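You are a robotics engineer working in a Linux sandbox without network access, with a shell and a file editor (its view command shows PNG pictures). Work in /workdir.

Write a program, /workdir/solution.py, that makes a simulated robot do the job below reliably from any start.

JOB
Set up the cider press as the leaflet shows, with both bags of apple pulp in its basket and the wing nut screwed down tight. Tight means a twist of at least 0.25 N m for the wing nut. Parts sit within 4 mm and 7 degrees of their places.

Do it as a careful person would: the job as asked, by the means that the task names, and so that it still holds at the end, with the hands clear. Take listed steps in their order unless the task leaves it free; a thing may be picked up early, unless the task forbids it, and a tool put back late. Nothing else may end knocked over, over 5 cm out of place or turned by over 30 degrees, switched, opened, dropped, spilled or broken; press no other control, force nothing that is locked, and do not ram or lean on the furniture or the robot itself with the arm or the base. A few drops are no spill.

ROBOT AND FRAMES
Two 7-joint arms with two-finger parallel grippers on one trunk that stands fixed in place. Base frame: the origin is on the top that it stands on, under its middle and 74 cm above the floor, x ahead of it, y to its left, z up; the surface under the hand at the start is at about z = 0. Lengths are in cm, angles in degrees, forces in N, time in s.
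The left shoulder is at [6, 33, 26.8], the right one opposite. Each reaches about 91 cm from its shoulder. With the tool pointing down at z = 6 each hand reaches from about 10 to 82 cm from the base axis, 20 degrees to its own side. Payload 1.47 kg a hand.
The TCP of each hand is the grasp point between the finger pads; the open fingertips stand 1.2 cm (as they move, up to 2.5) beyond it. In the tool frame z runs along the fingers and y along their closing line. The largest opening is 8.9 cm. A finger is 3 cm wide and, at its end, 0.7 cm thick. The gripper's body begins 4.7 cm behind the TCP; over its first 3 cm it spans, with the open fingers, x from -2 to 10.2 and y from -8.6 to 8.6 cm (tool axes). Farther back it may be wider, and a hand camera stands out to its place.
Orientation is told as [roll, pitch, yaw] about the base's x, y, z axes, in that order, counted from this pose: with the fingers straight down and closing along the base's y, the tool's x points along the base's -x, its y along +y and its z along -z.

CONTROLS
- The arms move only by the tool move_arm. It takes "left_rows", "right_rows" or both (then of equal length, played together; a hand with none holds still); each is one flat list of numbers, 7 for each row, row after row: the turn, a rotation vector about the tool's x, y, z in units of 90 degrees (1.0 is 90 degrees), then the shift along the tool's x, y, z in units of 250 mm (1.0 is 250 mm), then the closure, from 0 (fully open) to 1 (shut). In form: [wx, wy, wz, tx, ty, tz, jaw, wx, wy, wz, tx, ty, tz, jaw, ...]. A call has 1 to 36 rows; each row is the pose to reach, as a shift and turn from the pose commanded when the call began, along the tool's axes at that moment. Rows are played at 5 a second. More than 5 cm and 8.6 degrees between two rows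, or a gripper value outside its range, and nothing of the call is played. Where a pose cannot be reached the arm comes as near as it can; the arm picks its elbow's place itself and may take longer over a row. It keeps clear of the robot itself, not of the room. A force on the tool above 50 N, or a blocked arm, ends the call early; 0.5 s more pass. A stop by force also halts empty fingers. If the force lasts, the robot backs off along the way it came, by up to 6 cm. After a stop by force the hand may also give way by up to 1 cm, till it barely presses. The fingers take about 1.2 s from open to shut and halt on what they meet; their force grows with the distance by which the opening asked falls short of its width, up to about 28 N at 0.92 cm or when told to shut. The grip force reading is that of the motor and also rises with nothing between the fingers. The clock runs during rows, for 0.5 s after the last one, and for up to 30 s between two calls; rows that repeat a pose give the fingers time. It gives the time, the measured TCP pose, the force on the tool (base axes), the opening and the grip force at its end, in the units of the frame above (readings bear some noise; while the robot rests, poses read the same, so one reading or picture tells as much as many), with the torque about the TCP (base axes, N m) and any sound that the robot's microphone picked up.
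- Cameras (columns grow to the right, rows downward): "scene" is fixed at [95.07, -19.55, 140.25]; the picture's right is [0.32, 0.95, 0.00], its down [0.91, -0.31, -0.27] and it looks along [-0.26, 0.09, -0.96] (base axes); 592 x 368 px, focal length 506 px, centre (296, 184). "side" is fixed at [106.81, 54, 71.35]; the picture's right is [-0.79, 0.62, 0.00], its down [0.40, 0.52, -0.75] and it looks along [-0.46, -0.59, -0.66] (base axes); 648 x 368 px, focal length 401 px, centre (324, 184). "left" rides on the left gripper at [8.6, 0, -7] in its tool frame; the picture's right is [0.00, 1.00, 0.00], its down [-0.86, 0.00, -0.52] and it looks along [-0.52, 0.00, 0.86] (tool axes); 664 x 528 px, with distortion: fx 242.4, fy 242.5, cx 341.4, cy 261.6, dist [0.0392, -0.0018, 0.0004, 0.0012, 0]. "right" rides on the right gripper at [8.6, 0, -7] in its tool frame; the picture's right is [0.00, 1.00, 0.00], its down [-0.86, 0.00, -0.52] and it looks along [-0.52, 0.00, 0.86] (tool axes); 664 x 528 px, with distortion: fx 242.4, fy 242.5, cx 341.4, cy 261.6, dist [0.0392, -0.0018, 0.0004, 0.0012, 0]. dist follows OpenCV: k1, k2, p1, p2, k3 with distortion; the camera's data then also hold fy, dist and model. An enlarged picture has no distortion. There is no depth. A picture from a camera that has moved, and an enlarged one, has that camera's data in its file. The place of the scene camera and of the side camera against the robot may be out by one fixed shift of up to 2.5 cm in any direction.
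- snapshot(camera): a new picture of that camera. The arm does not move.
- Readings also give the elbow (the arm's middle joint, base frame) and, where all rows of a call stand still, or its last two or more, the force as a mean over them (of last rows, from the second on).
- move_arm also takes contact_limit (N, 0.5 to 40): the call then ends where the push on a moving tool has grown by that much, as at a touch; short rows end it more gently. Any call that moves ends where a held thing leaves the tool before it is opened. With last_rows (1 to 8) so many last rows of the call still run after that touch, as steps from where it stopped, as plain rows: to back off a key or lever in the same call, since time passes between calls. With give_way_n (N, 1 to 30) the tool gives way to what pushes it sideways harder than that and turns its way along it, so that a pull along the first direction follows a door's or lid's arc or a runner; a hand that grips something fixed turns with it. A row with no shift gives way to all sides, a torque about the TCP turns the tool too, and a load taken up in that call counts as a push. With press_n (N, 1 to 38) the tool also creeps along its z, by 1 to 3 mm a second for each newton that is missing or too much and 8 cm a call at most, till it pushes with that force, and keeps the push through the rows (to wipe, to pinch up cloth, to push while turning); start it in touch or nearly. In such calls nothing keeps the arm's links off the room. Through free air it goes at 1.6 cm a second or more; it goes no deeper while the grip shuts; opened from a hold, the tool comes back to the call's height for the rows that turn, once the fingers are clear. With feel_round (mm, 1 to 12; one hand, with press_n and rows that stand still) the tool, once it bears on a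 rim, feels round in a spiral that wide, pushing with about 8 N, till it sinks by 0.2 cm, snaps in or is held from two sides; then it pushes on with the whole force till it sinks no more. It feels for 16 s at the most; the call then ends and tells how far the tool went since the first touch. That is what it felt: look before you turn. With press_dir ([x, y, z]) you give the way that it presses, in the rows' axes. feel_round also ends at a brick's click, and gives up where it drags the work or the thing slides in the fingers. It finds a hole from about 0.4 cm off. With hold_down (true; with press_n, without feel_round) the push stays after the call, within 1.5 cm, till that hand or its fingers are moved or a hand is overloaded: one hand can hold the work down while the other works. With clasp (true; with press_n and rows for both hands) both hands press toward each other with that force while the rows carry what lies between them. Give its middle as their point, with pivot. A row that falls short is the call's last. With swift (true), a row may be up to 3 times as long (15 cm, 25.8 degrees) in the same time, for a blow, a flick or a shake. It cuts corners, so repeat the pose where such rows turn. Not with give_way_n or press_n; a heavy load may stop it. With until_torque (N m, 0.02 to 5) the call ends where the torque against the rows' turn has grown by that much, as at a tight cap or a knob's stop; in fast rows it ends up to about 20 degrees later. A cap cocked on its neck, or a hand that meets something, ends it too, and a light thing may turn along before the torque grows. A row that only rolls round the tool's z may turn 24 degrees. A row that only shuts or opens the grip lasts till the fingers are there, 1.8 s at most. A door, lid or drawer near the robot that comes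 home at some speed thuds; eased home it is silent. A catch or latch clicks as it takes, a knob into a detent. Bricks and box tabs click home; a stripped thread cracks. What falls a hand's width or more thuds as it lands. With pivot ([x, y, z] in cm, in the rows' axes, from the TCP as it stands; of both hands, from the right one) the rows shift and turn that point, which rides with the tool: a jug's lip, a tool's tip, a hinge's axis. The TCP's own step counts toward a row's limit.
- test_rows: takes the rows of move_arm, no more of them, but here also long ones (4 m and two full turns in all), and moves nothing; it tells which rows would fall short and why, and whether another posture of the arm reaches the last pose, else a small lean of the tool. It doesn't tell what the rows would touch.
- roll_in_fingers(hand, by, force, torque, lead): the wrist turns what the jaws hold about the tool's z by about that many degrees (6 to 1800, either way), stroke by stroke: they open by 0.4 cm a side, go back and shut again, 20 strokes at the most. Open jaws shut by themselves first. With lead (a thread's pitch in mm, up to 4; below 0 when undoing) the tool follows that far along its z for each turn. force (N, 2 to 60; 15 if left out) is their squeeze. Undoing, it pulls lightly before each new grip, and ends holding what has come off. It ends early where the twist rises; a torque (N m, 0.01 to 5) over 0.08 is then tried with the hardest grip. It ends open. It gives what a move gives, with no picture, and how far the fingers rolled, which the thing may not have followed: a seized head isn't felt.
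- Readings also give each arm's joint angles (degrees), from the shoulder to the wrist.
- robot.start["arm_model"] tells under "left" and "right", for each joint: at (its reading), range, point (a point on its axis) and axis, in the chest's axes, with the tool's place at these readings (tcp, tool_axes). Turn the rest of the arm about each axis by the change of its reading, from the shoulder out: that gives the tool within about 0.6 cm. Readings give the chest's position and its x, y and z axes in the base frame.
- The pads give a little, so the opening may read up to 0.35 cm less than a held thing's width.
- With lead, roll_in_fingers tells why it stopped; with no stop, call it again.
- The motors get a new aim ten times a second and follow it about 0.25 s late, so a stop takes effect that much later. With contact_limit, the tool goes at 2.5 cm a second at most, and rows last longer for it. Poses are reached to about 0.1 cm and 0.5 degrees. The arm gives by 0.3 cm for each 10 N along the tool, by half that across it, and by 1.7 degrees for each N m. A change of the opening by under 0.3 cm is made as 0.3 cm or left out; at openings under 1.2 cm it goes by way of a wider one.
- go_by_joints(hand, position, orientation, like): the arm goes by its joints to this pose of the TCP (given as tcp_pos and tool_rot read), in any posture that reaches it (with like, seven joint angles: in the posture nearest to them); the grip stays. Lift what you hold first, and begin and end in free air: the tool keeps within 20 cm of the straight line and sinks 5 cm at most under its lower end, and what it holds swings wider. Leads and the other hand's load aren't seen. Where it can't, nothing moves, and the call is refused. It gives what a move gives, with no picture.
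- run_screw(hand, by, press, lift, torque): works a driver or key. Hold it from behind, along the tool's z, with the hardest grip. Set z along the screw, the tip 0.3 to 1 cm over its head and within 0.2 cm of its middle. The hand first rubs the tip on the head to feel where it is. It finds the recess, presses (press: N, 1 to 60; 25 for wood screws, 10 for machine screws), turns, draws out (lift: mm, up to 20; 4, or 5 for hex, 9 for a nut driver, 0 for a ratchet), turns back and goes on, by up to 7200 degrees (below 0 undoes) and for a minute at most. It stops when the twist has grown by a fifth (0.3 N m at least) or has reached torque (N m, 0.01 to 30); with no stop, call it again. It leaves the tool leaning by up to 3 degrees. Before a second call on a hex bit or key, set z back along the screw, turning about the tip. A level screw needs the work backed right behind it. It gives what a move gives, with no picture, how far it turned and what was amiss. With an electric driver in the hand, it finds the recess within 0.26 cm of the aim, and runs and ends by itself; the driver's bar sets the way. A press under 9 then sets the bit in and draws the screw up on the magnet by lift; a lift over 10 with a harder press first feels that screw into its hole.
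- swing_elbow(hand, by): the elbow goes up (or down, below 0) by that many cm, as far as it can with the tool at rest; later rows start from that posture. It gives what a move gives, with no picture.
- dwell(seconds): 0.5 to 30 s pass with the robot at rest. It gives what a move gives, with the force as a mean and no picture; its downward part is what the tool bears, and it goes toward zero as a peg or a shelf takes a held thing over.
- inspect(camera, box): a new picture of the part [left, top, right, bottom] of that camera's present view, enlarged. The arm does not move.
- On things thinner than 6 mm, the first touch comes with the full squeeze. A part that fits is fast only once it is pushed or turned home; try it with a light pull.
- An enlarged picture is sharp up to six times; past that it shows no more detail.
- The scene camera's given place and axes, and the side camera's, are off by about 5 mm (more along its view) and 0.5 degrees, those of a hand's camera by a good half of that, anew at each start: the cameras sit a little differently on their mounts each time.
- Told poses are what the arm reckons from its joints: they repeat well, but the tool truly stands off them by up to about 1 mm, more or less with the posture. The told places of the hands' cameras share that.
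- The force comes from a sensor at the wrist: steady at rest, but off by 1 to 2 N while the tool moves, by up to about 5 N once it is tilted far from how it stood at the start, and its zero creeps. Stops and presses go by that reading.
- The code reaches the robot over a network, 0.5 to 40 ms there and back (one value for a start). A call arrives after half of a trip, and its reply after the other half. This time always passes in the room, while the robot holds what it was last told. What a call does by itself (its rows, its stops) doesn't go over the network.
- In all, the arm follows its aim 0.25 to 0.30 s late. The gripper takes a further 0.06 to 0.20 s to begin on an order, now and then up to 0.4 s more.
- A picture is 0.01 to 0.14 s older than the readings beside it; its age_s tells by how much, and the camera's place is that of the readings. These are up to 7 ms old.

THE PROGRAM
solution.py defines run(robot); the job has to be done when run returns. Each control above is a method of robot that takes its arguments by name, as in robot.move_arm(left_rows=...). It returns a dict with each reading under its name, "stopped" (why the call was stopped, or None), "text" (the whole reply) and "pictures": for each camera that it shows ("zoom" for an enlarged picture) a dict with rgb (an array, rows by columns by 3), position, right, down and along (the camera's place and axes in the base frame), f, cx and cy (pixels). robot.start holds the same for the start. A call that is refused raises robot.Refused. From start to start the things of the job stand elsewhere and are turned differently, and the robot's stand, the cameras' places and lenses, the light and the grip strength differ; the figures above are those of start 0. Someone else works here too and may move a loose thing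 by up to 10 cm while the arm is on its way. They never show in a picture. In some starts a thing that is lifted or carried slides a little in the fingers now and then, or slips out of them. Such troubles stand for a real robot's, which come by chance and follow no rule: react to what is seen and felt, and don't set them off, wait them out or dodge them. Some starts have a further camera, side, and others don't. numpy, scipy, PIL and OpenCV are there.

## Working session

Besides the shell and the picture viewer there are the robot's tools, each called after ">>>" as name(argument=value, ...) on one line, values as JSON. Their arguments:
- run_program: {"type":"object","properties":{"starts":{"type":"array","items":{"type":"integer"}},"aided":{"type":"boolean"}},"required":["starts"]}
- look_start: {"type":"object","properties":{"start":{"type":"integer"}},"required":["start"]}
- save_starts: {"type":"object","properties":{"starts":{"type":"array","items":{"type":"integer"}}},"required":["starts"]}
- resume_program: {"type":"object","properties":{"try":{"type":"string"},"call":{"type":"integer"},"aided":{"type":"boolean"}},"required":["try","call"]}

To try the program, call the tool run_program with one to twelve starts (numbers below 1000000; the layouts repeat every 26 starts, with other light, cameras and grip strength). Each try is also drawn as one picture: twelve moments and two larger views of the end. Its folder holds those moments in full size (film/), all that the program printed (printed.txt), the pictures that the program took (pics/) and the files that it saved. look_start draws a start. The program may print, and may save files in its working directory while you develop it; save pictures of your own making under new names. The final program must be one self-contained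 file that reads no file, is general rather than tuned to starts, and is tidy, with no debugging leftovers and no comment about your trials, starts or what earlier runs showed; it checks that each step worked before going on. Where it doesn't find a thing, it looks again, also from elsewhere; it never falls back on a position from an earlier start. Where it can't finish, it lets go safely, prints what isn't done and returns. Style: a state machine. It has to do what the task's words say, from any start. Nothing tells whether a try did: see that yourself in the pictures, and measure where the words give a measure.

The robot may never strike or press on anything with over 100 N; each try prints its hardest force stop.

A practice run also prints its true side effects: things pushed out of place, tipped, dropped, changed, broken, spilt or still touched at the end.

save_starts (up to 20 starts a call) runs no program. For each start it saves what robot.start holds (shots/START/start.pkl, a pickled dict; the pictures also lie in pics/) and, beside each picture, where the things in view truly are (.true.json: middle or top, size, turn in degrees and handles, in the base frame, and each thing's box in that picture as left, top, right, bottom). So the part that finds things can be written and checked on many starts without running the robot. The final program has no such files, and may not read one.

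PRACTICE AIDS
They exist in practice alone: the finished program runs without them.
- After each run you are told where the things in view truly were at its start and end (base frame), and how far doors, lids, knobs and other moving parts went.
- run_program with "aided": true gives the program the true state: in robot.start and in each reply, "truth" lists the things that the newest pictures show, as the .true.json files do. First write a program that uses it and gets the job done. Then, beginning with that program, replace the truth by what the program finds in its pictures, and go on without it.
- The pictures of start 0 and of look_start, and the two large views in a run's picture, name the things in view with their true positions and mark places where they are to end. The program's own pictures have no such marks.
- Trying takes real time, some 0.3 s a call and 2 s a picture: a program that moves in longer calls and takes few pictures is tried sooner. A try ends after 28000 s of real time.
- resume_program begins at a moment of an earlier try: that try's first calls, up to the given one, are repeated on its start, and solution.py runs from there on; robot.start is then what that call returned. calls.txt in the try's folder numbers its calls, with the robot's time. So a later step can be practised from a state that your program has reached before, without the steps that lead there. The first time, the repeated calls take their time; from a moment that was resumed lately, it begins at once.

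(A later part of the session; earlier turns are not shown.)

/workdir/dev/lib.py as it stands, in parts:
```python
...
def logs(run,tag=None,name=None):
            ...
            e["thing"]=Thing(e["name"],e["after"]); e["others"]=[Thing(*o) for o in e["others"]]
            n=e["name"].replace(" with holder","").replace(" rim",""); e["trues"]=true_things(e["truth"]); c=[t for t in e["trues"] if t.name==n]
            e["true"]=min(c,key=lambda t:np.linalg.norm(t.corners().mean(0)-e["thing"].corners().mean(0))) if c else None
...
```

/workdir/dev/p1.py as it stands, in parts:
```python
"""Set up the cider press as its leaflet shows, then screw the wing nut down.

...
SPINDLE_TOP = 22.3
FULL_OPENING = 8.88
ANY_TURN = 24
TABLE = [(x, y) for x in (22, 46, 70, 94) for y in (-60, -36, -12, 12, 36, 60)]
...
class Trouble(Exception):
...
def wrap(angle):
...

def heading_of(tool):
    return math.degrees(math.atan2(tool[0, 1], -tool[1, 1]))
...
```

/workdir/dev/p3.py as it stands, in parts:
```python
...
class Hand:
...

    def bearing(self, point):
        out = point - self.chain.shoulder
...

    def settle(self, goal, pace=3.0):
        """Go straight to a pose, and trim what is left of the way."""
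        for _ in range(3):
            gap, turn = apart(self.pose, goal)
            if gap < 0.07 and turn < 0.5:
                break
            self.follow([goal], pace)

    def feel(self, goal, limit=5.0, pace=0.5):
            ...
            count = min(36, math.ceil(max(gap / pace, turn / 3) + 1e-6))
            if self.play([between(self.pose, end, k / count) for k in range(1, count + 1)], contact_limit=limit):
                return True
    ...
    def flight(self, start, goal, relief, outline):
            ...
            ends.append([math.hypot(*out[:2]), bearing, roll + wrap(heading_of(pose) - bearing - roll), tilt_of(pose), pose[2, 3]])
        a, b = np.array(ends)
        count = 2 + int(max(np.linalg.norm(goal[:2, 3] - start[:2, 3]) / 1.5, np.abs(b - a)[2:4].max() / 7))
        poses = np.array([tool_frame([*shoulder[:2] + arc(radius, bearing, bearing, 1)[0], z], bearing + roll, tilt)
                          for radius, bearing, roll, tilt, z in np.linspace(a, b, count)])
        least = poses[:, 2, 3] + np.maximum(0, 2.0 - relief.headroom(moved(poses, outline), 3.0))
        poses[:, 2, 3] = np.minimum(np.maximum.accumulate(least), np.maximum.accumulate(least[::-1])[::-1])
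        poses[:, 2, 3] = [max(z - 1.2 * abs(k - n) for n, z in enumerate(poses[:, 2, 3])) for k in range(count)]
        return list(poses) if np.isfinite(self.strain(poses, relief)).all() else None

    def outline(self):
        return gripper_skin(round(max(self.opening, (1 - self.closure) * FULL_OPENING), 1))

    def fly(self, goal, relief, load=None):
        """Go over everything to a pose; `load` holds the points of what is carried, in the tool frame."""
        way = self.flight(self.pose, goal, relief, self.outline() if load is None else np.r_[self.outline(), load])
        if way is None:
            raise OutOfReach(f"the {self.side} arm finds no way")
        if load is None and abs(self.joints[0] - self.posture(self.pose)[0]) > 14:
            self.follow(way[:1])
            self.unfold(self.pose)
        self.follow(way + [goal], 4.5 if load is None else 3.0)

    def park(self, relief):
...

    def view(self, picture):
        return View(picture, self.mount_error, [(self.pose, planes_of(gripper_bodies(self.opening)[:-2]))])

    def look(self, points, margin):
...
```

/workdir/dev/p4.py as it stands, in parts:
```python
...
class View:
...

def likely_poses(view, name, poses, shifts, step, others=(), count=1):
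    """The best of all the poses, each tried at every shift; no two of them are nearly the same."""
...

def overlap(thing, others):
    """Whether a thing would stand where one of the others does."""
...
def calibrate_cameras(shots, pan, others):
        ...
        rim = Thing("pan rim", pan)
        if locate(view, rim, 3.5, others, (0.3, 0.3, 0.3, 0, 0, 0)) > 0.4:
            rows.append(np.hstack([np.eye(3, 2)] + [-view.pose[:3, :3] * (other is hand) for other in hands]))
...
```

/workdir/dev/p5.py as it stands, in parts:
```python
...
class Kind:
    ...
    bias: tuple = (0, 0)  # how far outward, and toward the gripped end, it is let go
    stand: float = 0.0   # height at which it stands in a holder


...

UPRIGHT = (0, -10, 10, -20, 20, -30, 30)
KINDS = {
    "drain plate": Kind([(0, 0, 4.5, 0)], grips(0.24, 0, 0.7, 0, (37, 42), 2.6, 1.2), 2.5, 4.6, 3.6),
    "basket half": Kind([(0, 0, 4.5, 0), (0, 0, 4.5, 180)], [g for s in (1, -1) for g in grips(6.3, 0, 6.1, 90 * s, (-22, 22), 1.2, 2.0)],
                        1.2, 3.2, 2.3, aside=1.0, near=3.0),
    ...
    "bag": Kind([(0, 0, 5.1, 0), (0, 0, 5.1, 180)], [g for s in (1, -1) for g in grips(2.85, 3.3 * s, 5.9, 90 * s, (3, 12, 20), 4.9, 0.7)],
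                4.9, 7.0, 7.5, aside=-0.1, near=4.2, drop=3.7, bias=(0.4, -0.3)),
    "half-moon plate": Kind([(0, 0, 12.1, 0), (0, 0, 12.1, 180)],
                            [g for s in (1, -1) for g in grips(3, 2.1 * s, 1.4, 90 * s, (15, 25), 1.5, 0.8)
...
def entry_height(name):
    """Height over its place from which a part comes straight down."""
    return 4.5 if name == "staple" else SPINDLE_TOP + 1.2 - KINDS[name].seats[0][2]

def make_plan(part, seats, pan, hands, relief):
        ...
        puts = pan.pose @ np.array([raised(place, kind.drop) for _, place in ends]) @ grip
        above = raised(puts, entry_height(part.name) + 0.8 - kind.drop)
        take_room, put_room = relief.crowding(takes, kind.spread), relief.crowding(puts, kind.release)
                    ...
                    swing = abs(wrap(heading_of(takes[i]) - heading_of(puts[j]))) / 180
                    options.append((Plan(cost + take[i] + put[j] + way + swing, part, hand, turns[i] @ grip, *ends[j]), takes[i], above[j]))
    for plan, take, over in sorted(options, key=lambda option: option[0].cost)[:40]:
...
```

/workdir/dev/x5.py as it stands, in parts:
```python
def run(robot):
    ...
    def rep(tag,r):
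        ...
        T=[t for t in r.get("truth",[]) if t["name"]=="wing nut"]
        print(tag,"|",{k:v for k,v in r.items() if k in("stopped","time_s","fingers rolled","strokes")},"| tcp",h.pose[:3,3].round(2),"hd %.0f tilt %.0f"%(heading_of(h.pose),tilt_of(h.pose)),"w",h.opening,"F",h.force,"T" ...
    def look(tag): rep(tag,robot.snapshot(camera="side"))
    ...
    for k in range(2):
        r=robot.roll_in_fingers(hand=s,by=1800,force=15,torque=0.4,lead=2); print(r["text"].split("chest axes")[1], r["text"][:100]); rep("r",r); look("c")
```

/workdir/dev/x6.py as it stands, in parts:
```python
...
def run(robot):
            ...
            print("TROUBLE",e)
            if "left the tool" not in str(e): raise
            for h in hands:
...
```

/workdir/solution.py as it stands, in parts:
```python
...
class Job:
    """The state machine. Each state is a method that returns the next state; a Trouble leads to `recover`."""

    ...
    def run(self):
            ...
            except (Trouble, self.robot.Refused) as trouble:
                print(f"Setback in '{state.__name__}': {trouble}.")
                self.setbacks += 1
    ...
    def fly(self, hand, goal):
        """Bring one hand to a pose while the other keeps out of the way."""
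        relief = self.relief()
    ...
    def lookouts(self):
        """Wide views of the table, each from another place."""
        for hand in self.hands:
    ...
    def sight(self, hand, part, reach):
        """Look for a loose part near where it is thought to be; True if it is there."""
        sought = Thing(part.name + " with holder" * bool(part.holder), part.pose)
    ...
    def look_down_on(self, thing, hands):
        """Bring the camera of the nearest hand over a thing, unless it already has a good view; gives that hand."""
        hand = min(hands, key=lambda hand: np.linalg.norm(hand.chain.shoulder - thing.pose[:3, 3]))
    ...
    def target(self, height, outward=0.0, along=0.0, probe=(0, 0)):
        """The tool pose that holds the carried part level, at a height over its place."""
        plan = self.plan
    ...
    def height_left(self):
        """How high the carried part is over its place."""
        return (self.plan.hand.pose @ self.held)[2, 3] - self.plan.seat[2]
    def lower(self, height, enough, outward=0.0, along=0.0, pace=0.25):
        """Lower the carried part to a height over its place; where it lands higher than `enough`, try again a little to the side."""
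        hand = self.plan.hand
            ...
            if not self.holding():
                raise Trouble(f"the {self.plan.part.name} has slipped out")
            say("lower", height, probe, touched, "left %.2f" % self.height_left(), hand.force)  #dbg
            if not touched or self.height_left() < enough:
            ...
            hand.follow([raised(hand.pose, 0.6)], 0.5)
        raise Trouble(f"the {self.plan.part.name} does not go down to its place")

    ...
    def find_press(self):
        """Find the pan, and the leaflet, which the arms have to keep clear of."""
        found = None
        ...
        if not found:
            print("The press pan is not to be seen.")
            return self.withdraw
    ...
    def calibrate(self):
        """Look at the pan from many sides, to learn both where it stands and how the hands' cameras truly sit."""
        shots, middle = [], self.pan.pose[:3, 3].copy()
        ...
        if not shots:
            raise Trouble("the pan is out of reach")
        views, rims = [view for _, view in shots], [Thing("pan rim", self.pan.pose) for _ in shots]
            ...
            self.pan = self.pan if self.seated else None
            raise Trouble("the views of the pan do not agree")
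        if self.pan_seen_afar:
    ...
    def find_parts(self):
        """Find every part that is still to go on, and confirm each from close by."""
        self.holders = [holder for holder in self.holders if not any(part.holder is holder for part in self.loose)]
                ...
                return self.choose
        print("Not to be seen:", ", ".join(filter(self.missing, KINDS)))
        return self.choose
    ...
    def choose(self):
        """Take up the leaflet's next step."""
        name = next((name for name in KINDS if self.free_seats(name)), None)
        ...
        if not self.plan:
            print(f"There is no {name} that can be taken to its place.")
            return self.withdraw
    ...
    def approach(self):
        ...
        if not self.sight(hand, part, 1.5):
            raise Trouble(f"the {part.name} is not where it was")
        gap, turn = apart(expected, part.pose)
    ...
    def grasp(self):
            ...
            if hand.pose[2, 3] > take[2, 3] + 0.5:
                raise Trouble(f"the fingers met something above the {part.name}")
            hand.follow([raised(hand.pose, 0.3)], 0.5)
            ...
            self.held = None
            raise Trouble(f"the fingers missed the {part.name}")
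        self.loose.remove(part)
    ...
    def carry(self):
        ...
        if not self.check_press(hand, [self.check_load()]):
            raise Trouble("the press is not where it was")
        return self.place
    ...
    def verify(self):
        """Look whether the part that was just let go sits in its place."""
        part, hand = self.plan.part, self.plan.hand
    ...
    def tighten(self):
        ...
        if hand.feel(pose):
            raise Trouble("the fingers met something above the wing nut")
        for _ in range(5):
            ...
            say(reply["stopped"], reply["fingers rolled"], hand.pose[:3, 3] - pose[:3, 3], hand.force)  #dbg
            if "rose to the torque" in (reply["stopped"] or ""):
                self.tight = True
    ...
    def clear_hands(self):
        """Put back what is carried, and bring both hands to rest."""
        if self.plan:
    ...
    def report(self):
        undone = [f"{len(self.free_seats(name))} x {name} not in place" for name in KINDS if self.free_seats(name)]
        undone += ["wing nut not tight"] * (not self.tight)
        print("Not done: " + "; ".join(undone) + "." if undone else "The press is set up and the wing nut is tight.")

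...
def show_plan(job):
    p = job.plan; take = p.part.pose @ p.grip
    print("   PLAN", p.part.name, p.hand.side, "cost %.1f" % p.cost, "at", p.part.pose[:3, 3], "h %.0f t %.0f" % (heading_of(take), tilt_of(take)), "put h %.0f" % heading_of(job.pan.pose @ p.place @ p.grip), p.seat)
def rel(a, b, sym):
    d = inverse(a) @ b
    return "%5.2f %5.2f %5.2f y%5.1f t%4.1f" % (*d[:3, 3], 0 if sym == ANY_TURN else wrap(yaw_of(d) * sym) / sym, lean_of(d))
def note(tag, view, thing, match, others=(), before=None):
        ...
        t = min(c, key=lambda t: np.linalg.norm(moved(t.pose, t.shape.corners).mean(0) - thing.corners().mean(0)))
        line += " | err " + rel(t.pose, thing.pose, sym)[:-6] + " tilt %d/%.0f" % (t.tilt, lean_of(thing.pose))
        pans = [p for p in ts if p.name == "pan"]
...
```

View /workdir/v/a.png

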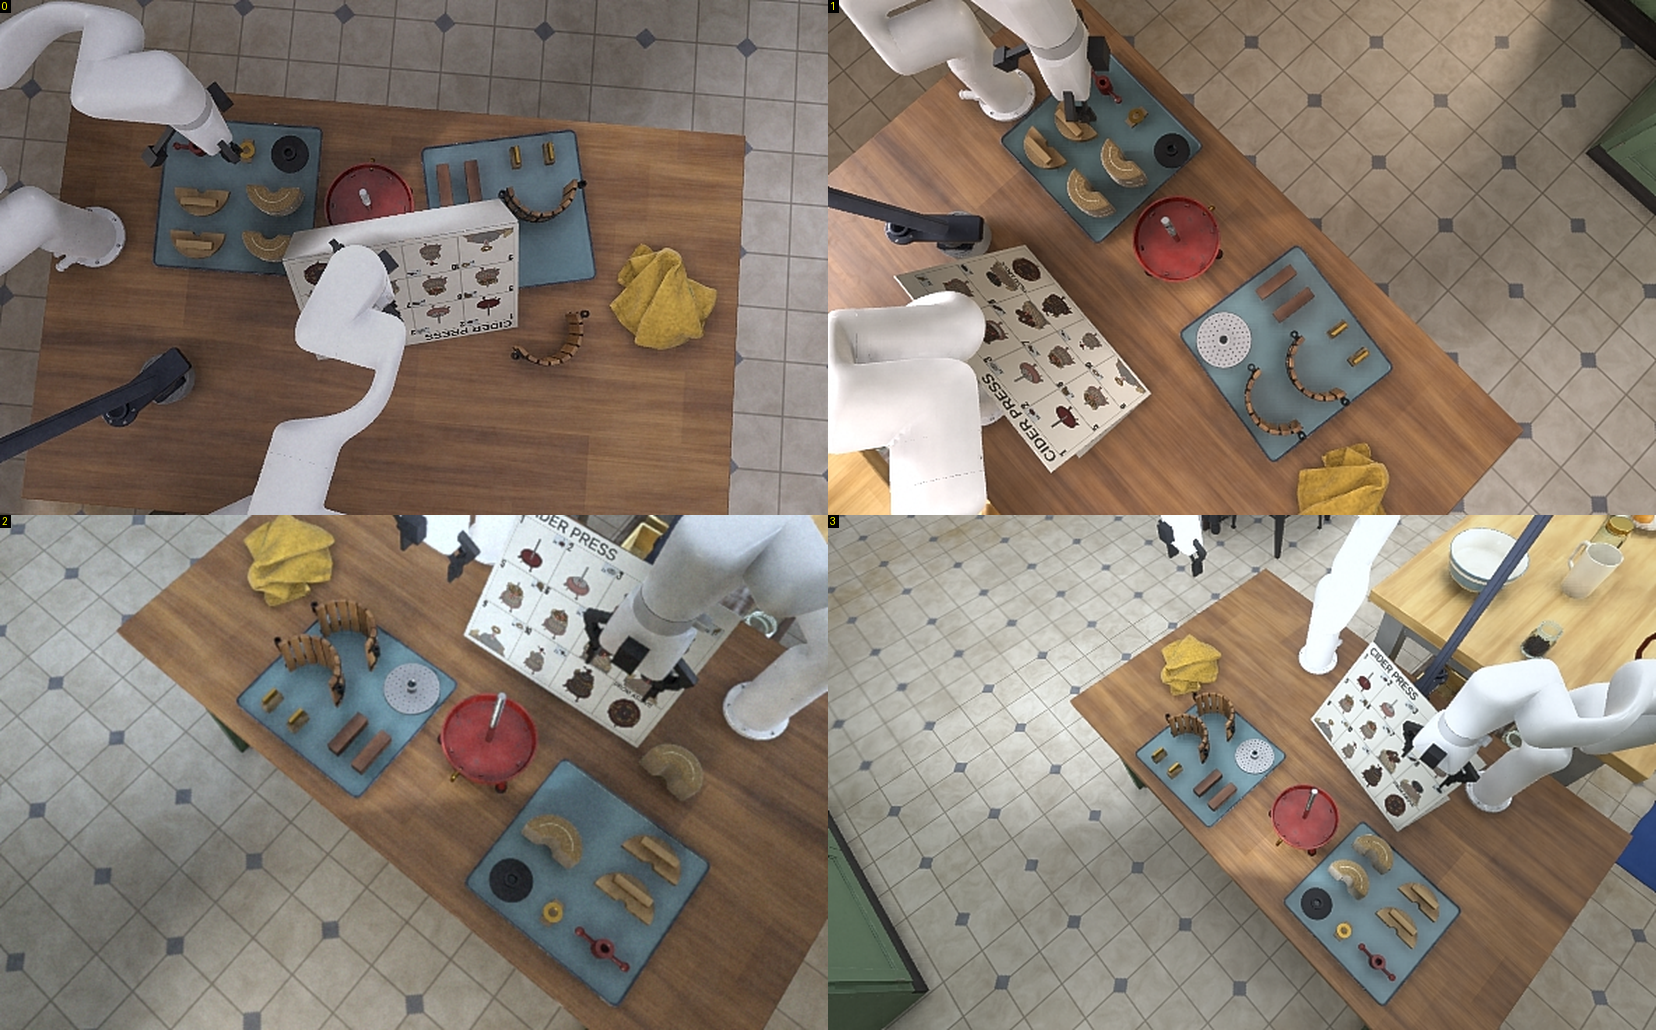

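```bash
cd /workdir && cp -r dev dev_029 && python - <<'EOF'
import re
def sub(path, old, new, count=1):
    s=open(path).read(); assert old in s, (path, old[:60]); open(path,'w').write(s.replace(old,new,count))
p='dev/p3.py'
sub(p,'''    def bearing(self, point):''','''    def watch(self, point):
        """Rest from now on with the camera turned toward the point."""
        x, y, z = self.rest[:3, 3] - point
        self.rest = tool_frame(self.rest[:3, 3], math.degrees(math.atan2(y, x)), math.degrees(math.atan2(math.hypot(x, y) + 10, z + 3)) - 33)

    def bearing(self, point):''')
sub(p,'''    def settle(self, goal, pace=3.0):
        """Go straight to a pose, and trim what is left of the way."""
        for _ in range(3):
            gap, turn = apart(self.pose, goal)
            if gap < 0.07 and turn < 0.5:
                break
            self.follow([goal], pace)
''','''    def settle(self, goal):
        """Go to a nearby pose and trim what is left of the way, unless something is touched."""
        for _ in range(3):
            gap, turn = apart(self.pose, goal)
            if gap < 0.07 and turn < 0.5 or self.feel(goal, 4.0):
                break
''')
s=open(p).read()
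a=s.index("        a, b = np.array(ends)\n"); b=s.index("    def outline(self):")
s=s[:a]+'''        a, b = np.array(ends)
        span = np.linalg.norm(goal[:2, 3] - start[:2, 3])
        ways = []
        for tuck in (0, 10, 20):
            count = 2 + int(max((span + 2 * tuck) / 1.5, np.abs(b - a)[2:4].max() / 7))
            steps = np.linspace(a, b, count)
            steps[:, 0] -= np.clip(steps[:, 0] - 34, 0, tuck) * np.sin(np.linspace(0, math.pi, count))
            poses = np.array([tool_frame([*shoulder[:2] + arc(radius, bearing, bearing, 1)[0], z], bearing + roll, tilt)
                              for radius, bearing, roll, tilt, z in steps])
            points = moved(poses, outline)
            headroom = np.minimum(relief.headroom(points, 3.0), points[..., 2].min(1) - TALLEST_PART * (span + tuck > 3))
            least = poses[:, 2, 3] + np.maximum(0, 2.0 - headroom)
            poses[:, 2, 3] = np.minimum(np.maximum.accumulate(least), np.maximum.accumulate(least[::-1])[::-1])
            poses[:, 2, 3] = [max(z - 1.2 * abs(k - n) for n, z in enumerate(poses[:, 2, 3])) for k in range(count)]
            strain = self.strain(poses, relief)
            ways.append((strain.max() + tuck / 20, list(poses)))
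            if np.isinf(strain[[0, -1]]).any() or strain.max() < strain[[0, -1]].max() + 1:
                break
        strain, way = min(ways, key=lambda way: way[0])
        return way if np.isfinite(strain) else None

'''+s[b:]
open(p,'w').write(s)
sub(p,'''    def view(self, picture):
        return View(picture, self.mount_error, [(self.pose, planes_of(gripper_bodies(self.opening)[:-2]))])
''','''    def screen(self):
        return self.pose, planes_of(gripper_bodies(self.opening)[:-2])

    def view(self, picture):
        return View(picture, self.mount_error, [self.screen()])
''')
sub('dev/p1.py',"FULL_OPENING = 8.88\n","TALLEST_PART = 10.4\nFULL_OPENING = 8.88\n")

p='dev/p4.py'
s=open(p).read()
a=s.index("def likely_poses("); b=s.index("def overlap(")
s=s[:a]+'''def likely_poses(views, name, poses, shifts, step, others=(), count=1):
    """The best of all the poses, each tried at every shift; no two of them are nearly the same."""
    rated = []
    for pose in poses:
        trial = Thing(name, pose)
        colour = views[0].colour_match(trial, shifts)
        worth = np.flatnonzero(colour > (0.2 if len(shifts) > 1000 else -1))
        if len(worth):
            scores = sum(view.edge_match(trial, shifts[worth], step, others) for view in views) * (0.5 + colour[worth])
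            rated += [(scores[k], frame(*shifts[worth[k]]) @ pose) for k in np.argsort(-scores)[:6 * count - 5]]
    best = []
    for _, pose in sorted(rated, key=lambda entry: -entry[0]):
        if all(np.linalg.norm((pose - other)[:3, 3]) > 3 * step or pose[:3, 0] @ other[:3, 0] < 0.9 for other in best):
            best.append(pose)
            if len(best) == count:
                break
    return best


def close_in(view, thing, step, others=()):
    """Moves a standing thing to where the view shows it, from within about `step`; tells how well it matches."""
    yaws = np.array([0, -1, 1, -2, 2]) * 5 * step if thing.shape.symmetry < ANY_TURN else [0]
    for pose in likely_poses([view], thing.name, [thing.pose @ frame(yaw=yaw) for yaw in yaws], grid(step, step / 3), step / 3, others):
        thing.pose = pose
    edges = fit_thing([view], thing, (1, 1, 0, 0, 0, 5 * (len(yaws) > 1)), others, step * np.array([0.5, 0.4, 0.3, 0.25, 0.2, 0.2]))
    return edges * (0.6 + 0.4 * min(1.0, view.colour_match(thing, others=others)[0] / 0.6))


def search(view, name, centres, reach, z, others=(), count=8):
    """Every place within `reach` of the centres where a standing thing may be, as (match, thing), the best first."""
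    step = SHAPES[name].search_step
    poses = [frame(x, y, z, yaw) for x, y in centres if view.holds(view.project(np.array([[x, y, z]])), -150).all()
             for yaw in SHAPES[name].yaws]
    things = [Thing(name, pose) for pose in likely_poses([view], name, poses, grid(reach, step), step, others, count)]
    return sorted(((close_in(view, thing, step, others), thing) for thing in things), key=lambda entry: -entry[0])


def locate(views, thing, reach, others, leeway):
    """Moves a thing to where close views show it, from within `reach`; tells how well it matches."""
    yaws = (0, -5, 5, -10, 10) if thing.shape.symmetry < ANY_TURN else (0,)
    for pose in likely_poses(views, thing.name, [thing.pose @ frame(yaw=yaw) for yaw in yaws], grid(reach, 0.25), 0.25, others):
        thing.pose = pose
    edges = fit_thing(views, thing, leeway, others, BLURS[1:])
    return edges * (0.6 + 0.4 * min(1.0, views[0].colour_match(thing, others=others)[0] / 0.5))


def locate_in_jaws(views, thing, tool, others):
    """Moves a held thing to where the views show it. It may have slid and turned between the pads, but less is likelier."""
    expected, pads = thing.pose, tool @ frame(z=1.5)
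    turned = [pads @ nudge([0, 0, 0, 0, turn, 0]) @ inverse(pads) @ expected for turn in np.arange(-10, 11, 2)]
    shifts = grid(2.0, 0.2, pads[:3, [0, 2]].T)
    shifts = shifts[(shifts[:, 2] < 0.7) & (np.hypot(*shifts[:, :2].T) < 1.5)]
    results = []
    for slid, start in enumerate([expected, expected] + likely_poses(views, thing.name, turned, shifts, 0.12, others, 3)):
        def arrange(values):
            thing.pose = pads @ nudge(values) @ inverse(pads) @ start
            return [(view, thing) for view in views]

        match = fit(arrange, (0.3, 0.1, 0.3, 0.5, 2.5, 1.5) if slid else (0.15, 0.1, 0.08, 0.3, 0.8, 1), BLURS[3:], others)[1]
        gap, turn = apart(thing.pose @ inverse(expected) @ pads, pads)
        results.append((match - 0.02 * (slid > 0) - 0.02 * gap - 0.005 * turn, match, thing.pose))
    _, match, thing.pose = max(results, key=lambda result: result[0])
    return match


def line_up(view, thing, others):
    """Shifts the camera of a view so that it shows a thing where that is known to be."""
    start = view.pose

    def arrange(values):
        view.pose = frame(*values) @ start
        return [(view, thing)]

    fit(arrange, (0.15, 0.15, 0.15), BLURS[2:], others)


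'''+s[b:]
s=s.replace("if locate(view, rim, 3.5,","if locate([view], rim, 3.5,")
open(p,'w').write(s)

p='dev/p5.py'
sub(p,'''    stand: float = 0.0   # height at which it stands in a holder
''','''    thumb: float = 0.0   # how far outward of its grip it is then pressed home
    stand: float = 0.0   # height at which it stands in a holder
''')
sub(p,"drop=3.7, bias=(0.4, -0.3))","drop=3.7, bias=(0.4, -0.3), thumb=-1.2)")
sub(p,'''    return 4.5 if name == "staple" else SPINDLE_TOP + 1.2 - KINDS[name].seats[0][2]''','''    return 4.5 if name == "staple" else SPINDLE_TOP + 1.0 - KINDS[name].seats[0][2]''')
sub(p,"above = raised(puts, entry_height(part.name) + 0.8 - kind.drop)","above = raised(puts, entry_height(part.name) + SLIDE + 0.8 - kind.drop)")
sub(p,"takes[i], above[j]))","raised(takes[i], 5), above[j]))")
sub(p,"UPRIGHT = (","SLIDE = 1.6     # by which a carried part may have slid down\nUPRIGHT = (")
EOF
cat > dev/p6.py <<'EOF'


# ---------------------------------------------------------------- the job

CALIBRATION_VIEWS = ((-110, 0, 31, 0), (-55, -15, 30, 0), (0, 0, 33, 10), (0, 0, 33, -10), (55, -15, 30, 0), (110, 0, 31, 0))
PROBES = np.array([(0, 0), *arc(0.17, steps=4)[:-1], *arc(0.33, 30, 390, 6)[:-1]])
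STANDING = (0.5, 0.5, 0.3, 2, 2, 4)
NUT_TORQUE, NUT_PITCH_MM, NUT_SEAT = 0.4, 2.0, 19.9
MOST_SETBACKS = 20


class Job:
    """The state machine. Each state is a method that returns the next state; a Trouble leads to `recover`."""

    def __init__(self, robot):
        self.robot = robot
        self.hands = [Hand(robot, "left"), Hand(robot, "right")]
        self.pan = self.leaflet = self.plan = None
        self.loose, self.seated, self.holders = [], [], []
        self.held = None                    # the carried part in the tool frame
        self.probe = np.zeros(2)            # by how much its way down was felt to lie to the side
        self.scene_shift = np.eye(4)
        self.pan_seen_afar = self.tight = False
        self.retaken = defaultdict(int)
        self.setbacks = 0

    def run(self):
        state = self.prepare
        while state:
            trace(self, state)  #dbg
            try:
                state = state()
            except (Trouble, self.robot.Refused) as trouble:
                print(f"Setback in '{state.__name__}': {trouble}.")
                say("SETBACK", state.__name__, trouble)  #dbg
                self.setbacks += 1
                state = self.recover if self.setbacks <= MOST_SETBACKS else self.withdraw if self.setbacks < MOST_SETBACKS + 3 else self.report

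    # ---- what is known of the table

    def things(self, *but):
        return [thing for thing in (self.pan, self.leaflet, *self.seated, *self.loose) if thing and thing not in but]

    def relief(self, *but):
        return Relief([body for thing in self.things(*but) + self.holders for body in thing.bodies()])

    def free_seats(self, name):
        return [seat for seat in KINDS[name].seats if not any((part.name, part.seat) == (name, seat) for part in self.seated)]

    def missing(self, name):
        return len(self.free_seats(name)) - sum(part.name == name for part in self.loose)

    def basket(self):
        return [part for part in self.seated if part.name == "basket half"]

    def move_press(self, pose):
        for part in self.seated:
            part.pose = pose @ inverse(self.pan.pose) @ part.pose
        self.pan.pose = pose

    # ---- moving and looking

    def fly(self, hand, goal):
        """Bring one hand to a pose while the other keeps out of the way."""
        relief = self.relief()
        self.other(hand).park(relief)
        hand.fly(goal, relief, None if self.held is None else moved(self.held, self.plan.part.shape.corners))

    def other(self, hand):
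        return self.hands[hand is self.hands[0]]

    def lookouts(self):
        """Wide views of the table, each from another place."""
        for hand in self.hands:
            hand.park(self.relief())
        view = View(mosaic(self.robot, "scene"))
        view.pose = self.scene_shift @ view.pose
        yield view
        for radius, bearing, tilt in ((34, 8, 0), (46, -35, -15), (46, 20, -15), (50, -10, -25)):
            for hand in self.hands:
                self.fly(hand, hand.polar(radius, bearing, 44, tilt))
                yield hand.view(mosaic(self.robot, hand.side))

    def sight(self, hand, part, reach):
        """Look for a loose part near where it is thought to be; True if it is there."""
        sought = Thing(part.name + " with holder" * bool(part.holder), part.pose)
        leeway = np.multiply(STANDING, (1, 1, 0.3, 0, 0, 1) if part.holder else 1)
        view = hand.look(sought.corners(), reach + 1)
        match = locate([view], sought, reach, self.things(part), leeway)
        note("sight", [view], sought, match, self.things(part), part.pose)  #dbg
        if match < 0.5:
            return False
        part.pose = sought.pose if lean_of(sought.pose) > 2.5 else upright(sought.pose)
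        if part.holder:
            part.holder.pose = part.pose
        return True

    def look_down_on(self, thing):
        """Bring the camera of the nearest hand over a thing, unless it already has a good view; gives that hand."""
        hand = min(self.hands, key=lambda hand: np.linalg.norm(hand.chain.shoulder - thing.pose[:3, 3]))
        if not hand.overlooks(thing.corners()):
            self.fly(hand, hand.viewpoint(thing.corners().mean(0), self.relief()))
        return hand

    def check_press(self, hand, *parts):
        """Update the places of the pan and the basket from where the hand is; True if they are about where they were."""
        view, pan = hand.look(self.pan.corners(), 1.0), Thing("pan", self.pan.pose)
        match = fit_thing([view], pan, (0.2, 0.2, 0, 0, 0, 1), [*self.seated, *parts], BLURS[2:])
        note("press", [view], pan, match, [*self.seated, *parts], self.pan.pose)  #dbg
        if match < 0.42:
            return False
        self.move_press(pan.pose)
        for half in self.basket():
            before = half.pose  #dbg
            match = fit_thing([view], half, (0.1, 0.1, 0, 0, 0, 1), [*self.things(half), *parts], BLURS[3:])
            note("half", [view], half, match, [*self.things(half), *parts], self.pan.pose @ frame(*half.seat))  #dbg
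        return True

    def both_views(self, hand, part):
        """Views of a part at or over the press: from the hand that is there, and from the side by the resting hand."""
        aside = self.other(hand).look(np.r_[self.pan.corners(), part.corners()], 1.5)
        aside.screens.append(hand.screen())
        before = aside.pose  #dbg
        line_up(aside, self.pan, [*self.seated, part])
        say("line up", (aside.pose - before)[:3, 3])  #dbg
        return [hand.look(part.corners(), 1.5), aside]

    # ---- carrying

    def load(self):
        return Thing(self.plan.part.name, self.plan.hand.pose @ self.held)

    def holding(self):
        return self.held is not None and abs(self.plan.hand.opening - KINDS[self.plan.part.name].width) < 0.5

    def check_load(self):
        """See how the carried part sits between the fingers; True if that is as it was."""
        hand, load = self.plan.hand, self.load()
        if not self.holding():
            raise Trouble(f"the {load.name} has slipped out")
        views = self.both_views(hand, load)
        match = locate_in_jaws(views, load, hand.pose, self.things())
        note("load", views, load, match, self.things(), hand.pose @ self.held)  #dbg
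        if match < 0.35:
            raise Trouble(f"the {load.name} cannot be made out between the fingers")
        gap, turn = apart(load.pose, self.load().pose)
        self.held = inverse(hand.pose) @ load.pose
        return gap < 0.4 and turn < 2.5

    def target(self, height, outward=0.0, along=0.0):
        """The tool pose that holds the carried part level, at a height over its place."""
        plan = self.plan
        x, y, _, yaw = plan.seat
        axes = (self.pan.pose @ frame(yaw=math.degrees(math.atan2(y, x)) if y else yaw))[:2, :2]
        shift = axes @ ([outward, along * np.sign(plan.grip[1, 3])] + self.probe)
        place = self.pan.pose @ plan.place
        if plan.part.name in ("staple", "half-moon plate"):
            place[:, 3] = np.mean([half.pose @ inverse(frame(*half.seat)) @ plan.place[:, 3] for half in self.basket()], axis=0)
        if plan.part.shape.symmetry == ANY_TURN:
            place = place @ frame(yaw=yaw_of(plan.grip @ self.held))
        return frame(*shift, height) @ place @ inverse(self.held)

    def height_left(self):
        """How high the carried part is over its place."""
        return self.load().pose[2, 3] - self.plan.seat[2]

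    def lower(self, height, enough, outward=0.0, along=0.0, pace=0.25):
        """Lower the carried part to a height over its place; where it lands higher than `enough`, try again a little to the side."""
        hand = self.plan.hand
        for self.probe in self.probe + PROBES:
            hand.settle(self.target(self.height_left(), outward, along))
            touched = hand.feel(self.target(height, outward, along), 4.0, pace)
            if not self.holding():
                raise Trouble(f"the {self.plan.part.name} has slipped out")
            say("lower %.1f" % height, self.probe, touched, "left %.2f" % self.height_left(), hand.force)  #dbg
            if not touched or self.height_left() < enough:
                return
            self.check_load()
            if self.height_left() < enough:
                return
            hand.follow([raised(hand.pose, 0.6)], 0.5)
        raise Trouble(f"the {self.plan.part.name} does not go down to its place")

    # ---- states

    def prepare(self):
        for hand in self.hands:
            hand.closure = 0.0
            hand.follow([raised(hand.pose, max(0, 38 - hand.pose[2, 3]))])
            hand.unfold(hand.rest)
        return self.find_press

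    def find_press(self):
        """Find the pan, and the leaflet, which the arms have to keep clear of."""
        found = None
        for count, view in enumerate(self.lookouts()):
            for match, leaflet in search(view, "leaflet", TABLE[2:4] + TABLE[8:10], 14, 0)[:1] if not self.leaflet else ():
                note("leaflet", [view], leaflet, match)  #dbg
                self.leaflet = leaflet if match > 0.5 else None
            for match, rim in search(view, "pan rim", TABLE, 12, 0)[:1] if not found else ():
                note("pan", [view], rim, match)  #dbg
                found, self.pan_seen_afar = (rim if match > (0.3 if self.seated else 0.4) else None), count == 0
            if found and (self.leaflet or count >= 2):
                break
        if not found:
            print("The press pan is not to be seen.")
            return self.withdraw
        self.pan = self.pan or Thing("pan", found.pose)
        self.move_press(frame(*found.pose[:3, 3], yaw_of(self.pan.pose)))
        return self.calibrate

    def calibrate(self):
        """Look at the pan from many sides, to learn both where it stands and how the hands' cameras truly sit."""
        shots, middle = [], self.pan.pose[:3, 3].copy()
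        for hand in self.hands:
            hand.watch(middle + [0, 0, 18])
        for hand in self.hands:
            for aim in CALIBRATION_VIEWS:
                goal = hand.aimed(middle, *aim)
                if hand.flight(hand.pose, goal, self.relief(), hand.outline()):
                    self.fly(hand, goal)
                    shots.append((hand, hand.look(self.pan.corners(), 2.5)))
        if not shots:
            raise Trouble("the pan is out of reach")
        pose, match = calibrate_cameras(shots, self.pan.pose, self.seated)
        note("cal", [view for _, view in shots], Thing("pan", pose), match)  #dbg
        if match < 0.5:
            for hand in self.hands:
                hand.mount_error = np.eye(4)
            self.pan = self.pan if self.seated else None
            raise Trouble("the views of the pan do not agree")
        self.move_press(pose)
        if self.pan_seen_afar:
            self.scene_shift = frame(*pose[:3, 3] - middle) @ self.scene_shift
        return self.find_parts

    def find_parts(self):
        """Find every part that is still to go on, and confirm each from close by."""
        lookouts = self.lookouts()
        while any(map(self.missing, KINDS)):
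            view = next(lookouts, None)
            if view is None:
                print("Not to be seen:", ", ".join(filter(self.missing, KINDS)))
                break
            guesses = [guess for name in KINDS if self.missing(name) for guess in guess_parts(view, name, self.things())]
            guesses = [part for match, part in sorted(guesses, key=lambda guess: -guess[0]) if match > 0.4]
            while True:
                picked = []
                for part in guesses:
                    if self.missing(part.name) and not overlap(part, self.things()):
                        picked.append(part)
                        self.loose.append(part)
                if not picked:
                    break
                for part in sorted(picked, key=lambda part: -part.pose[1, 3]):
                    guesses.remove(part)
                    self.confirm(part)
        return self.choose

    def confirm(self, part):
        try:
            there = self.sight(self.look_down_on(part), part, 2.0) and not overlap(part, self.things(part))
        except OutOfReach:
            there = False
        if not there:
            self.loose.remove(part)
        elif part.holder and part.holder not in self.holders:
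            self.holders.append(part.holder)

    def choose(self):
        """Take up the leaflet's next step."""
        name = next((name for name in KINDS if self.free_seats(name)), None)
        if name is None:
            return self.tighten
        plans = [make_plan(part, self.free_seats(name), self.pan, self.hands, self.relief(part)) for part in self.loose if part.name == name]
        self.plan = min(filter(None, plans), key=lambda plan: plan.cost, default=None)
        if not self.plan:
            print(f"There is no {name} that can be taken to its place.")
            return self.withdraw
        show_plan(self)  #dbg
        return self.approach

    def still_there(self, reach):
        """Whether the part that is to be taken has stayed within `reach` of where it was."""
        part = self.plan.part
        expected = part.pose
        if not self.sight(self.plan.hand, part, 1.5):
            raise Trouble(f"the {part.name} is not where it was")
        gap, turn = apart(expected, part.pose)
        return gap < reach and turn < 12 * reach

    def approach(self):
        part, hand = self.plan.part, self.plan.hand
        hand.closure = 1 - KINDS[part.name].spread / FULL_OPENING
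        self.fly(hand, raised(part.pose @ self.plan.grip, 7))
        return self.grasp if self.still_there(0.8) else self.choose

    def grasp(self):
        part, hand = self.plan.part, self.plan.hand
        take = part.pose @ self.plan.grip
        hand.settle(raised(take, 6))
        if hand.feel(take):
            if hand.pose[2, 3] > take[2, 3] + 0.5:
                raise Trouble(f"the fingers met something above the {part.name}")
            hand.follow([raised(hand.pose, 0.3)], 0.5)
        if not self.still_there(0.6):
            hand.follow([raised(hand.pose, 7)], 2)
            return self.choose
        hand.set_opening(0, 1)
        self.held, self.probe = inverse(self.plan.grip), np.zeros(2)
        say("width", hand.opening)  #dbg
        if not self.holding():
            raise Trouble(f"the fingers missed the {part.name}")
        self.loose.remove(part)
        hand.follow([raised(hand.pose, 4)], 2)
        return self.carry

    def carry(self):
        name, hand = self.plan.part.name, self.plan.hand
        if not self.holding():
            raise Trouble(f"the {name} has slipped out")
        self.fly(hand, self.target(entry_height(name) + SLIDE, KINDS[name].aside))
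        if not self.check_press(hand, self.load()):
            raise Trouble("the press is not where it was")
        for _ in range(3):
            steady = self.check_load()
            hand.settle(self.target(entry_height(name), KINDS[name].aside))
            if steady:
                return self.place
        raise Trouble(f"the {name} does not keep still between the fingers")

    def place(self):
        part, hand, kind = self.plan.part, self.plan.hand, KINDS[self.plan.part.name]
        entry = entry_height(part.name)
        if entry - 2.2 > kind.near:
            self.lower(entry - 2.2, entry - 2.0, kind.aside)
            self.lower(kind.near, kind.near + 0.3, kind.aside, pace=0.5)
            self.check_load()
        sunk = (hand.pose @ inverse(self.plan.grip) - self.load().pose)[2, 3]
        self.lower(max(-0.5, kind.drop - sunk) if kind.drop else -0.5, kind.drop + 0.35, *kind.bias)
        peek("release", hand)  #dbg
        part.pose, part.seat, part.holder = self.target(0) @ self.held, self.plan.seat, None
        self.seated.append(part)
        hand.set_opening(kind.release, 3)
        self.held = None
        hand.follow([raised(hand.pose, 3)], 1.5)
        return self.press_home if kind.drop else self.verify

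    def press_home(self):
        """Press a part that had to be let go from above its place with the closed fingertips, till it is felt to sit."""
        part, hand = self.plan.part, self.plan.hand
        peek("dropped", hand)  #dbg
        thumb = part.pose @ frame(KINDS[part.name].thumb) @ self.plan.grip
        thumb = raised(thumb, part.corners()[:, 2].max() - moved(thumb, gripper_skin(0))[:, 2].min())
        hand.set_opening(0, 1)
        hand.settle(raised(thumb, 3))
        for force in (3.0, 6.0, 12.0):
            touched = hand.feel(raised(thumb, -0.7), force, 0.25)
            height = hand.pose[2, 3] - thumb[2, 3]
            say("thumb", force, touched, "%.2f" % height, hand.force)  #dbg
            if height < 0.6:
                break
        hand.follow([raised(thumb, 4)], 1.5)
        if height >= 0.6:
            print(f"The {part.name} stands {height:.1f} cm too high.")
        return self.verify

    def verify(self):
        """Look whether the part that was just let go sits in its place."""
        part, hand = self.plan.part, self.plan.hand
        self.fly(hand, hand.viewpoint(self.pan.pose[:3, 3], self.relief()))
        if not self.check_press(hand):
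            raise Trouble("the press is not where it was")
        place = self.pan.pose @ self.plan.place
        seen = Thing(part.name, place)
        self.seated.remove(part)
        views = self.both_views(hand, seen)
        match = locate(views, seen, 0.75, self.things(), (0.3, 0.3, 0.3, 2, 2, 4))
        note("verify", views, seen, match, self.things(), place)  #dbg
        self.seated.append(part)
        if match > 0.45:
            part.pose = frame(*seen.pose[:2, 3], place[2, 3], yaw_of(seen.pose))
        return self.choose

    def tighten(self):
        nut, hand = self.seated[-1], self.plan.hand
        pose = tool_frame(nut.pose[:3, 3], heading_of(nut.pose @ self.plan.grip))
        pose[:2, 3] = self.pan.pose[:2, 3]
        pose = raised(pose, KINDS["wing nut"].grips[0][1][2, 3] + 0.2)
        hand.closure = 1 - KINDS["wing nut"].spread / FULL_OPENING
        self.fly(hand, raised(pose, 5))
        hand.settle(raised(pose, 3))
        if hand.feel(pose):
            raise Trouble("the fingers met something above the wing nut")
        for _ in range(5):
            reply = hand.read(self.robot.roll_in_fingers(hand=hand.side, by=1800, force=15, torque=NUT_TORQUE, lead=NUT_PITCH_MM))
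            say(reply["stopped"], reply["fingers rolled"], hand.pose[:3, 3] - pose[:3, 3], hand.force)  #dbg
            if "rose to the torque" in (reply["stopped"] or ""):
                self.tight = True
                break
        hand.closure = 1 - KINDS["wing nut"].spread / FULL_OPENING
        hand.follow([raised(hand.pose, 4)], 1.5)
        final(self)  #dbg
        return self.withdraw

    def clear_hands(self):
        """Put back what is carried, and bring both hands to rest."""
        if self.held is not None:
            part, hand = self.plan.part, self.plan.hand
            if self.holding():
                self.fly(hand, raised(part.pose @ inverse(self.held), 4))
                hand.feel(raised(part.pose @ inverse(self.held), -0.5), 4.0, 0.25)
            hand.set_opening(min(FULL_OPENING, max(hand.opening + 1.0, KINDS[part.name].release)), 3)
            self.held = None
            if part not in self.loose:
                self.loose.append(part)
        for hand in self.hands:
            hand.park(self.relief())

    def recover(self):
        """Make sure again of the press and of the part that was in hand."""
        self.clear_hands()
        if self.plan and self.plan.part in self.loose:
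            self.confirm(self.plan.part)
        return self.find_parts if self.pan and self.check_press(self.look_down_on(self.pan)) else self.find_press

    def withdraw(self):
        self.clear_hands()
        return self.report

    def report(self):
        undone = [f"{len(self.free_seats(name))} x {name} not in place" for name in KINDS if self.free_seats(name)]
        undone += ["wing nut not tight"] * (not self.tight)
        print("Not done: " + "; ".join(undone) + "." if undone else "The press is set up and the wing nut is tight.")


def run(robot):
    Job(robot).run()
EOF
python - <<'EOF'
def sub(path, old, new, count=1):
    s=open(path).read(); assert old in s, (path, old[:60]); open(path,'w').write(s.replace(old,new,count))
sub('/workdir/dev/p1.py','def heading_of(','def upright(pose):\n    return frame(*pose[:3, 3], yaw_of(pose))\n\n\ndef heading_of(')
EOF
cat > dev/dbg.py <<'EOF'


# ---- dev only: logging against the practice aid
import pickle, time
np.set_printoptions(suppress=True, precision=2, linewidth=200)
DBG = dict(truth=[], log=[], time=0, job=None, calls=0, out=open("dbg.txt", "w"))
def out(*a): print(*a, file=DBG["out"], flush=True)
class Spy:
    def __init__(self, robot): self._r = robot; self.start = robot.start; self.Refused = robot.Refused
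    def __getattr__(self, name):
        f = getattr(self._r, name)
        def call(**k):
            r = f(**k); DBG["time"] = r.get("time_s", DBG["time"]); DBG["calls"] += 1
            if name == "inspect":
                if DBG.get("last") != "inspect": DBG["truth"] = []
                DBG["truth"] = list({(t["name"], tuple(t["centre"])): t for t in DBG["truth"] + r.get("truth", [])}.values())
            DBG["last"] = name
            if r.get("stopped") and ("contact_limit" not in k or "left the tool" in r["stopped"]) and name != "roll_in_fingers": out("      !", name, r["stopped"][:90])
            for key in r:
                if "sound" in key and r[key]: out("      sound", r[key])
            return r
        return call
def say(*a): out("     ", *a)
def trace(job, state):
    DBG["job"] = job
    out("[%.0f s, call %d, cpu %.0f] %s" % (DBG["time"], DBG["calls"], time.process_time(), state.__name__))
def show_plan(job):
    p = job.plan; take = p.part.pose @ p.grip
    out("   PLAN", p.part.name, p.hand.side, "cost %.1f" % p.cost, "at", p.part.pose[:3, 3], "h %.0f t %.0f" % (heading_of(take), tilt_of(take)), "put h %.0f" % heading_of(job.pan.pose @ p.place @ p.grip), p.seat, "side", np.sign(p.grip[1, 3]))
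def rel(a, b, sym):
    d = inverse(a) @ b
    return "%5.2f %5.2f %5.2f y%5.1f t%4.1f" % (*d[:3, 3], 0 if sym == ANY_TURN else wrap(yaw_of(d) * sym) / sym, lean_of(d))
def true_of(name, pose):
    c = [t for t in true_things(DBG["truth"]) if t.name == name]
    return min(c, key=lambda t: np.linalg.norm(t.corners().mean(0) - Thing(name, pose).corners().mean(0))) if c else None
def true_off(name, place):
    job = DBG["job"]; t, pan = true_of(name, place), true_of("pan", job.pan.pose)
    return "" if not (t and pan) else "TRUE " + rel(pan.pose @ inverse(job.pan.pose) @ place, t.pose, t.shape.symmetry)[:-6] + " tilt %d" % t.tilt
def peek(tag, hand):
    job = DBG["job"]
    if job.plan.part.name == "bag":
        DBG["last"] = None; hand.look(job.pan.corners(), 1.0); out("    %-7s bag" % tag, true_off("bag", job.pan.pose @ job.plan.place), "side", np.sign(job.plan.grip[1, 3]))
def final(job):
    hand = job.plan.hand; job.fly(hand, hand.viewpoint(job.pan.pose[:3, 3], job.relief())); nut = job.seated[-1]; job.seated.remove(nut)
    note("final", job.both_views(hand, nut), nut, 0, job.things()); job.seated.append(nut)
def note(tag, views, thing, match, others=(), before=None):
    name = thing.name.replace(" with holder", "").replace(" rim", ""); sym = ANY_TURN if name == "washer" else thing.shape.symmetry
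    line = "    %-7s %-15s m %.2f" % (tag, thing.name[:15], match)
    if before is not None: line += " | moved " + rel(before, thing.pose, sym)
    t = true_of(name, thing.pose)
    if t:
        line += " | err " + rel(t.pose, thing.pose, sym)[:-6] + " tilt %d/%.0f" % (t.tilt, lean_of(thing.pose))
        if tag in ("verify", "half"): line += " | " + true_off(name, before)
    out(line)
    if tag != "half":
        DBG["log"].append(dict(tag=tag, time=DBG["time"], name=thing.name, after=thing.pose, before=before, match=match, others=[(o.name, o.pose) for o in others], truth=DBG["truth"],
            views=[dict(cam={**v.picture, "rgb": cv2.imencode(".jpg", v.picture["rgb"], [1, 95])[1]}, pose=v.pose, screens=v.screens) for v in views]))
_init = View.__init__
def _keep(self, picture, *a): _init(self, picture, *a); self.picture = picture
View.__init__ = _keep
_run = run
def run(robot):
    try: _run(Spy(robot))
    finally: pickle.dump(DBG["log"], open("log.pkl", "wb"))
EOF
cat > dev/t_plan.py <<'EOF'
exec(open('/workdir/dev/lib.py').read())
import types
for i in map(int,sys.argv[1:]):
    s,ts=start_truth(i); ts=with_holders(ts); robot=types.SimpleNamespace(start=s); hands=[Hand(robot,"left"),Hand(robot,"right")]
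    pan=[t for t in ts if t.name=="pan"][0]; t0=time.time(); line=[]
    if not any(t.name=="leaflet" for t in ts): ts.append(Thing("leaflet",pan.pose@frame(-32,0)))
    R=Relief([b for t in ts for b in t.bodies()])
    for h in hands: h.watch(pan.pose[:3,3]+[0,0,18]); line.append("rest t%.0f %.1f"%(tilt_of(h.rest),h.strain(h.rest[None],R)[0]))
    for name,kind in KINDS.items():
        for _ in kind.seats:
            seats=[x for x in kind.seats if not any(t.name==name and t.seat==x for t in ts)]
            plans=[make_plan(part,seats,pan,hands,Relief([b for t in ts if t is not part for b in t.bodies()])) for part in ts if part.name==name and part.seat is None]
            plan=min(filter(None,plans),key=lambda p:p.cost,default=None)
            if plan is None:
                line.append("!!"+name); part=[t for t in ts if t.name==name and t.seat is None]
                if part: part[0].pose=pan.pose@frame(*seats[0]); part[0].seat=seats[0]
                continue
            h=plan.hand; R=Relief([b for t in ts for b in t.bodies()]); take=raised(plan.part.pose@plan.grip,7); ok=h.flight(h.rest,take,R,gripper_skin(kind.spread)) is not None
            line.append("%s %s%.1f%s"%(name[:3],h.side[0],plan.cost,"" if ok else "(NOFLY)")); plan.part.pose=pan.pose@plan.place; plan.part.seat=plan.seat
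    print(i,"%.0fs"%(time.time()-t0)," | ".join(line))
EOF
(python dev/t_plan.py 0 1 2 3 4 6 & python dev/t_plan.py 7 8 9 10 11 12; wait)
```

```text
0 11s rest t24 0.0 | rest t20 0.0 | dra r2.6 | bas r6.9 | bas r8.2 | sta r3.3 | sta r3.3 | bag l2.6 | !!bag | hal l4.0 | hal l4.6 | blo r5.8 | blo r7.9 | thr l3.5 | was l6.9 | win l2.7
1 11s rest t18 0.0 | rest t25 0.0 | dra r3.0 | bas r6.8 | bas r8.1 | sta r3.2 | sta r3.3 | bag l2.5 | bag l3.1 | hal l4.1 | hal l4.8 | blo r5.8 | blo r8.4 | thr l3.7 | was l6.8 | win l2.7
2 11s rest t15 0.0 | rest t27 0.0 | dra r2.9 | bas r7.0 | bas r9.4 | sta r3.4 | sta r5.3 | bag l2.6 | bag l3.9 | hal l4.1 | hal l5.4 | blo r5.8 | blo r7.9 | thr l3.7 | was l6.9 | win l2.8
3 11s rest t23 0.0 | rest t19 0.0 | dra r3.0 | bas r7.0 | bas r8.4 | sta r3.5 | sta r3.5 | bag l3.0 | bag l4.8 | hal l4.0 | hal l5.4 | blo r5.7 | blo r7.7 | thr l3.8 | was l6.9 | win l2.7
4 10s rest t12 0.0 | rest t29 0.0 | dra r3.1 | bas r6.9 | bas l9.2 | sta r3.3 | sta l5.7 | bag l2.7 | bag l3.9 | hal l4.2 | hal l7.4 | blo l6.0 | blo l5.2 | thr l3.7 | was l7.0 | win l2.8
6 11s rest t23 0.0 | rest t21 0.0 | dra r2.7 | bas r7.3 | bas r9.3 | sta r3.3 | sta r3.4 | bag l2.7 | bag l7.1 | hal l4.0 | hal l5.1 | blo r5.6 | blo r7.6 | thr l3.8 | was l6.9 | win l2.7
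7 11s rest t20 0.0 | rest t23 0.0 | dra r2.7 | bas r7.0 | bas r8.4 | sta r3.5 | sta r3.5 | bag l3.6 | bag l4.1 | hal l4.0 | hal l5.4 | blo r5.7 | blo r7.7 | thr l3.7 | was l6.8 | win l2.7
8 11s rest t18 0.0 | rest t26 0.0 | dra r2.8 | bas r7.0 | bas r8.8 | sta r3.4 | sta r4.7 | bag l3.5 | bag l3.9 | hal l4.1 | hal l4.6 | blo r5.7 | blo r7.8 | thr l3.7 | was l6.8 | win l2.7
9 11s rest t28 0.0 | rest t13 0.0 | dra r2.8 | bas r7.5 | bas r7.9 | sta r3.5 | sta r3.5 | bag l2.8 | bag r4.5 | hal l4.0 | hal l8.4 | blo r5.9 | blo r4.9 | thr l4.8 | was l6.9 | win l3.6
10 11s rest t21 0.0 | rest t23 0.0 | dra r2.7 | bas r6.8 | bas r8.2 | sta r3.2 | sta r3.3 | bag l2.6 | bag l5.0 | hal l4.0 | hal l5.4 | blo r5.5 | blo r7.7 | thr l3.7 | was l6.8 | win l2.7
11 10s rest t21 0.0 | rest t21 0.0 | dra r3.1 | bas r7.8 | bas r9.1 | sta r5.8 | !!staple | bag l2.7 | bag r4.2 | hal r4.6 | hal r6.0 | blo r6.0 | blo r8.1 | thr l2.7 | was l5.8 | win l4.0
12 11s rest t16 0.0 | rest t25 0.0 | dra r2.7 | bas r6.9 | bas r8.2 | sta r3.4 | sta r3.4 | bag l2.6 | bag l5.0 | hal l4.2 | hal l4.6 | blo r5.9 | blo r7.7 | thr l3.7 | was l6.8 | win l2.7
```

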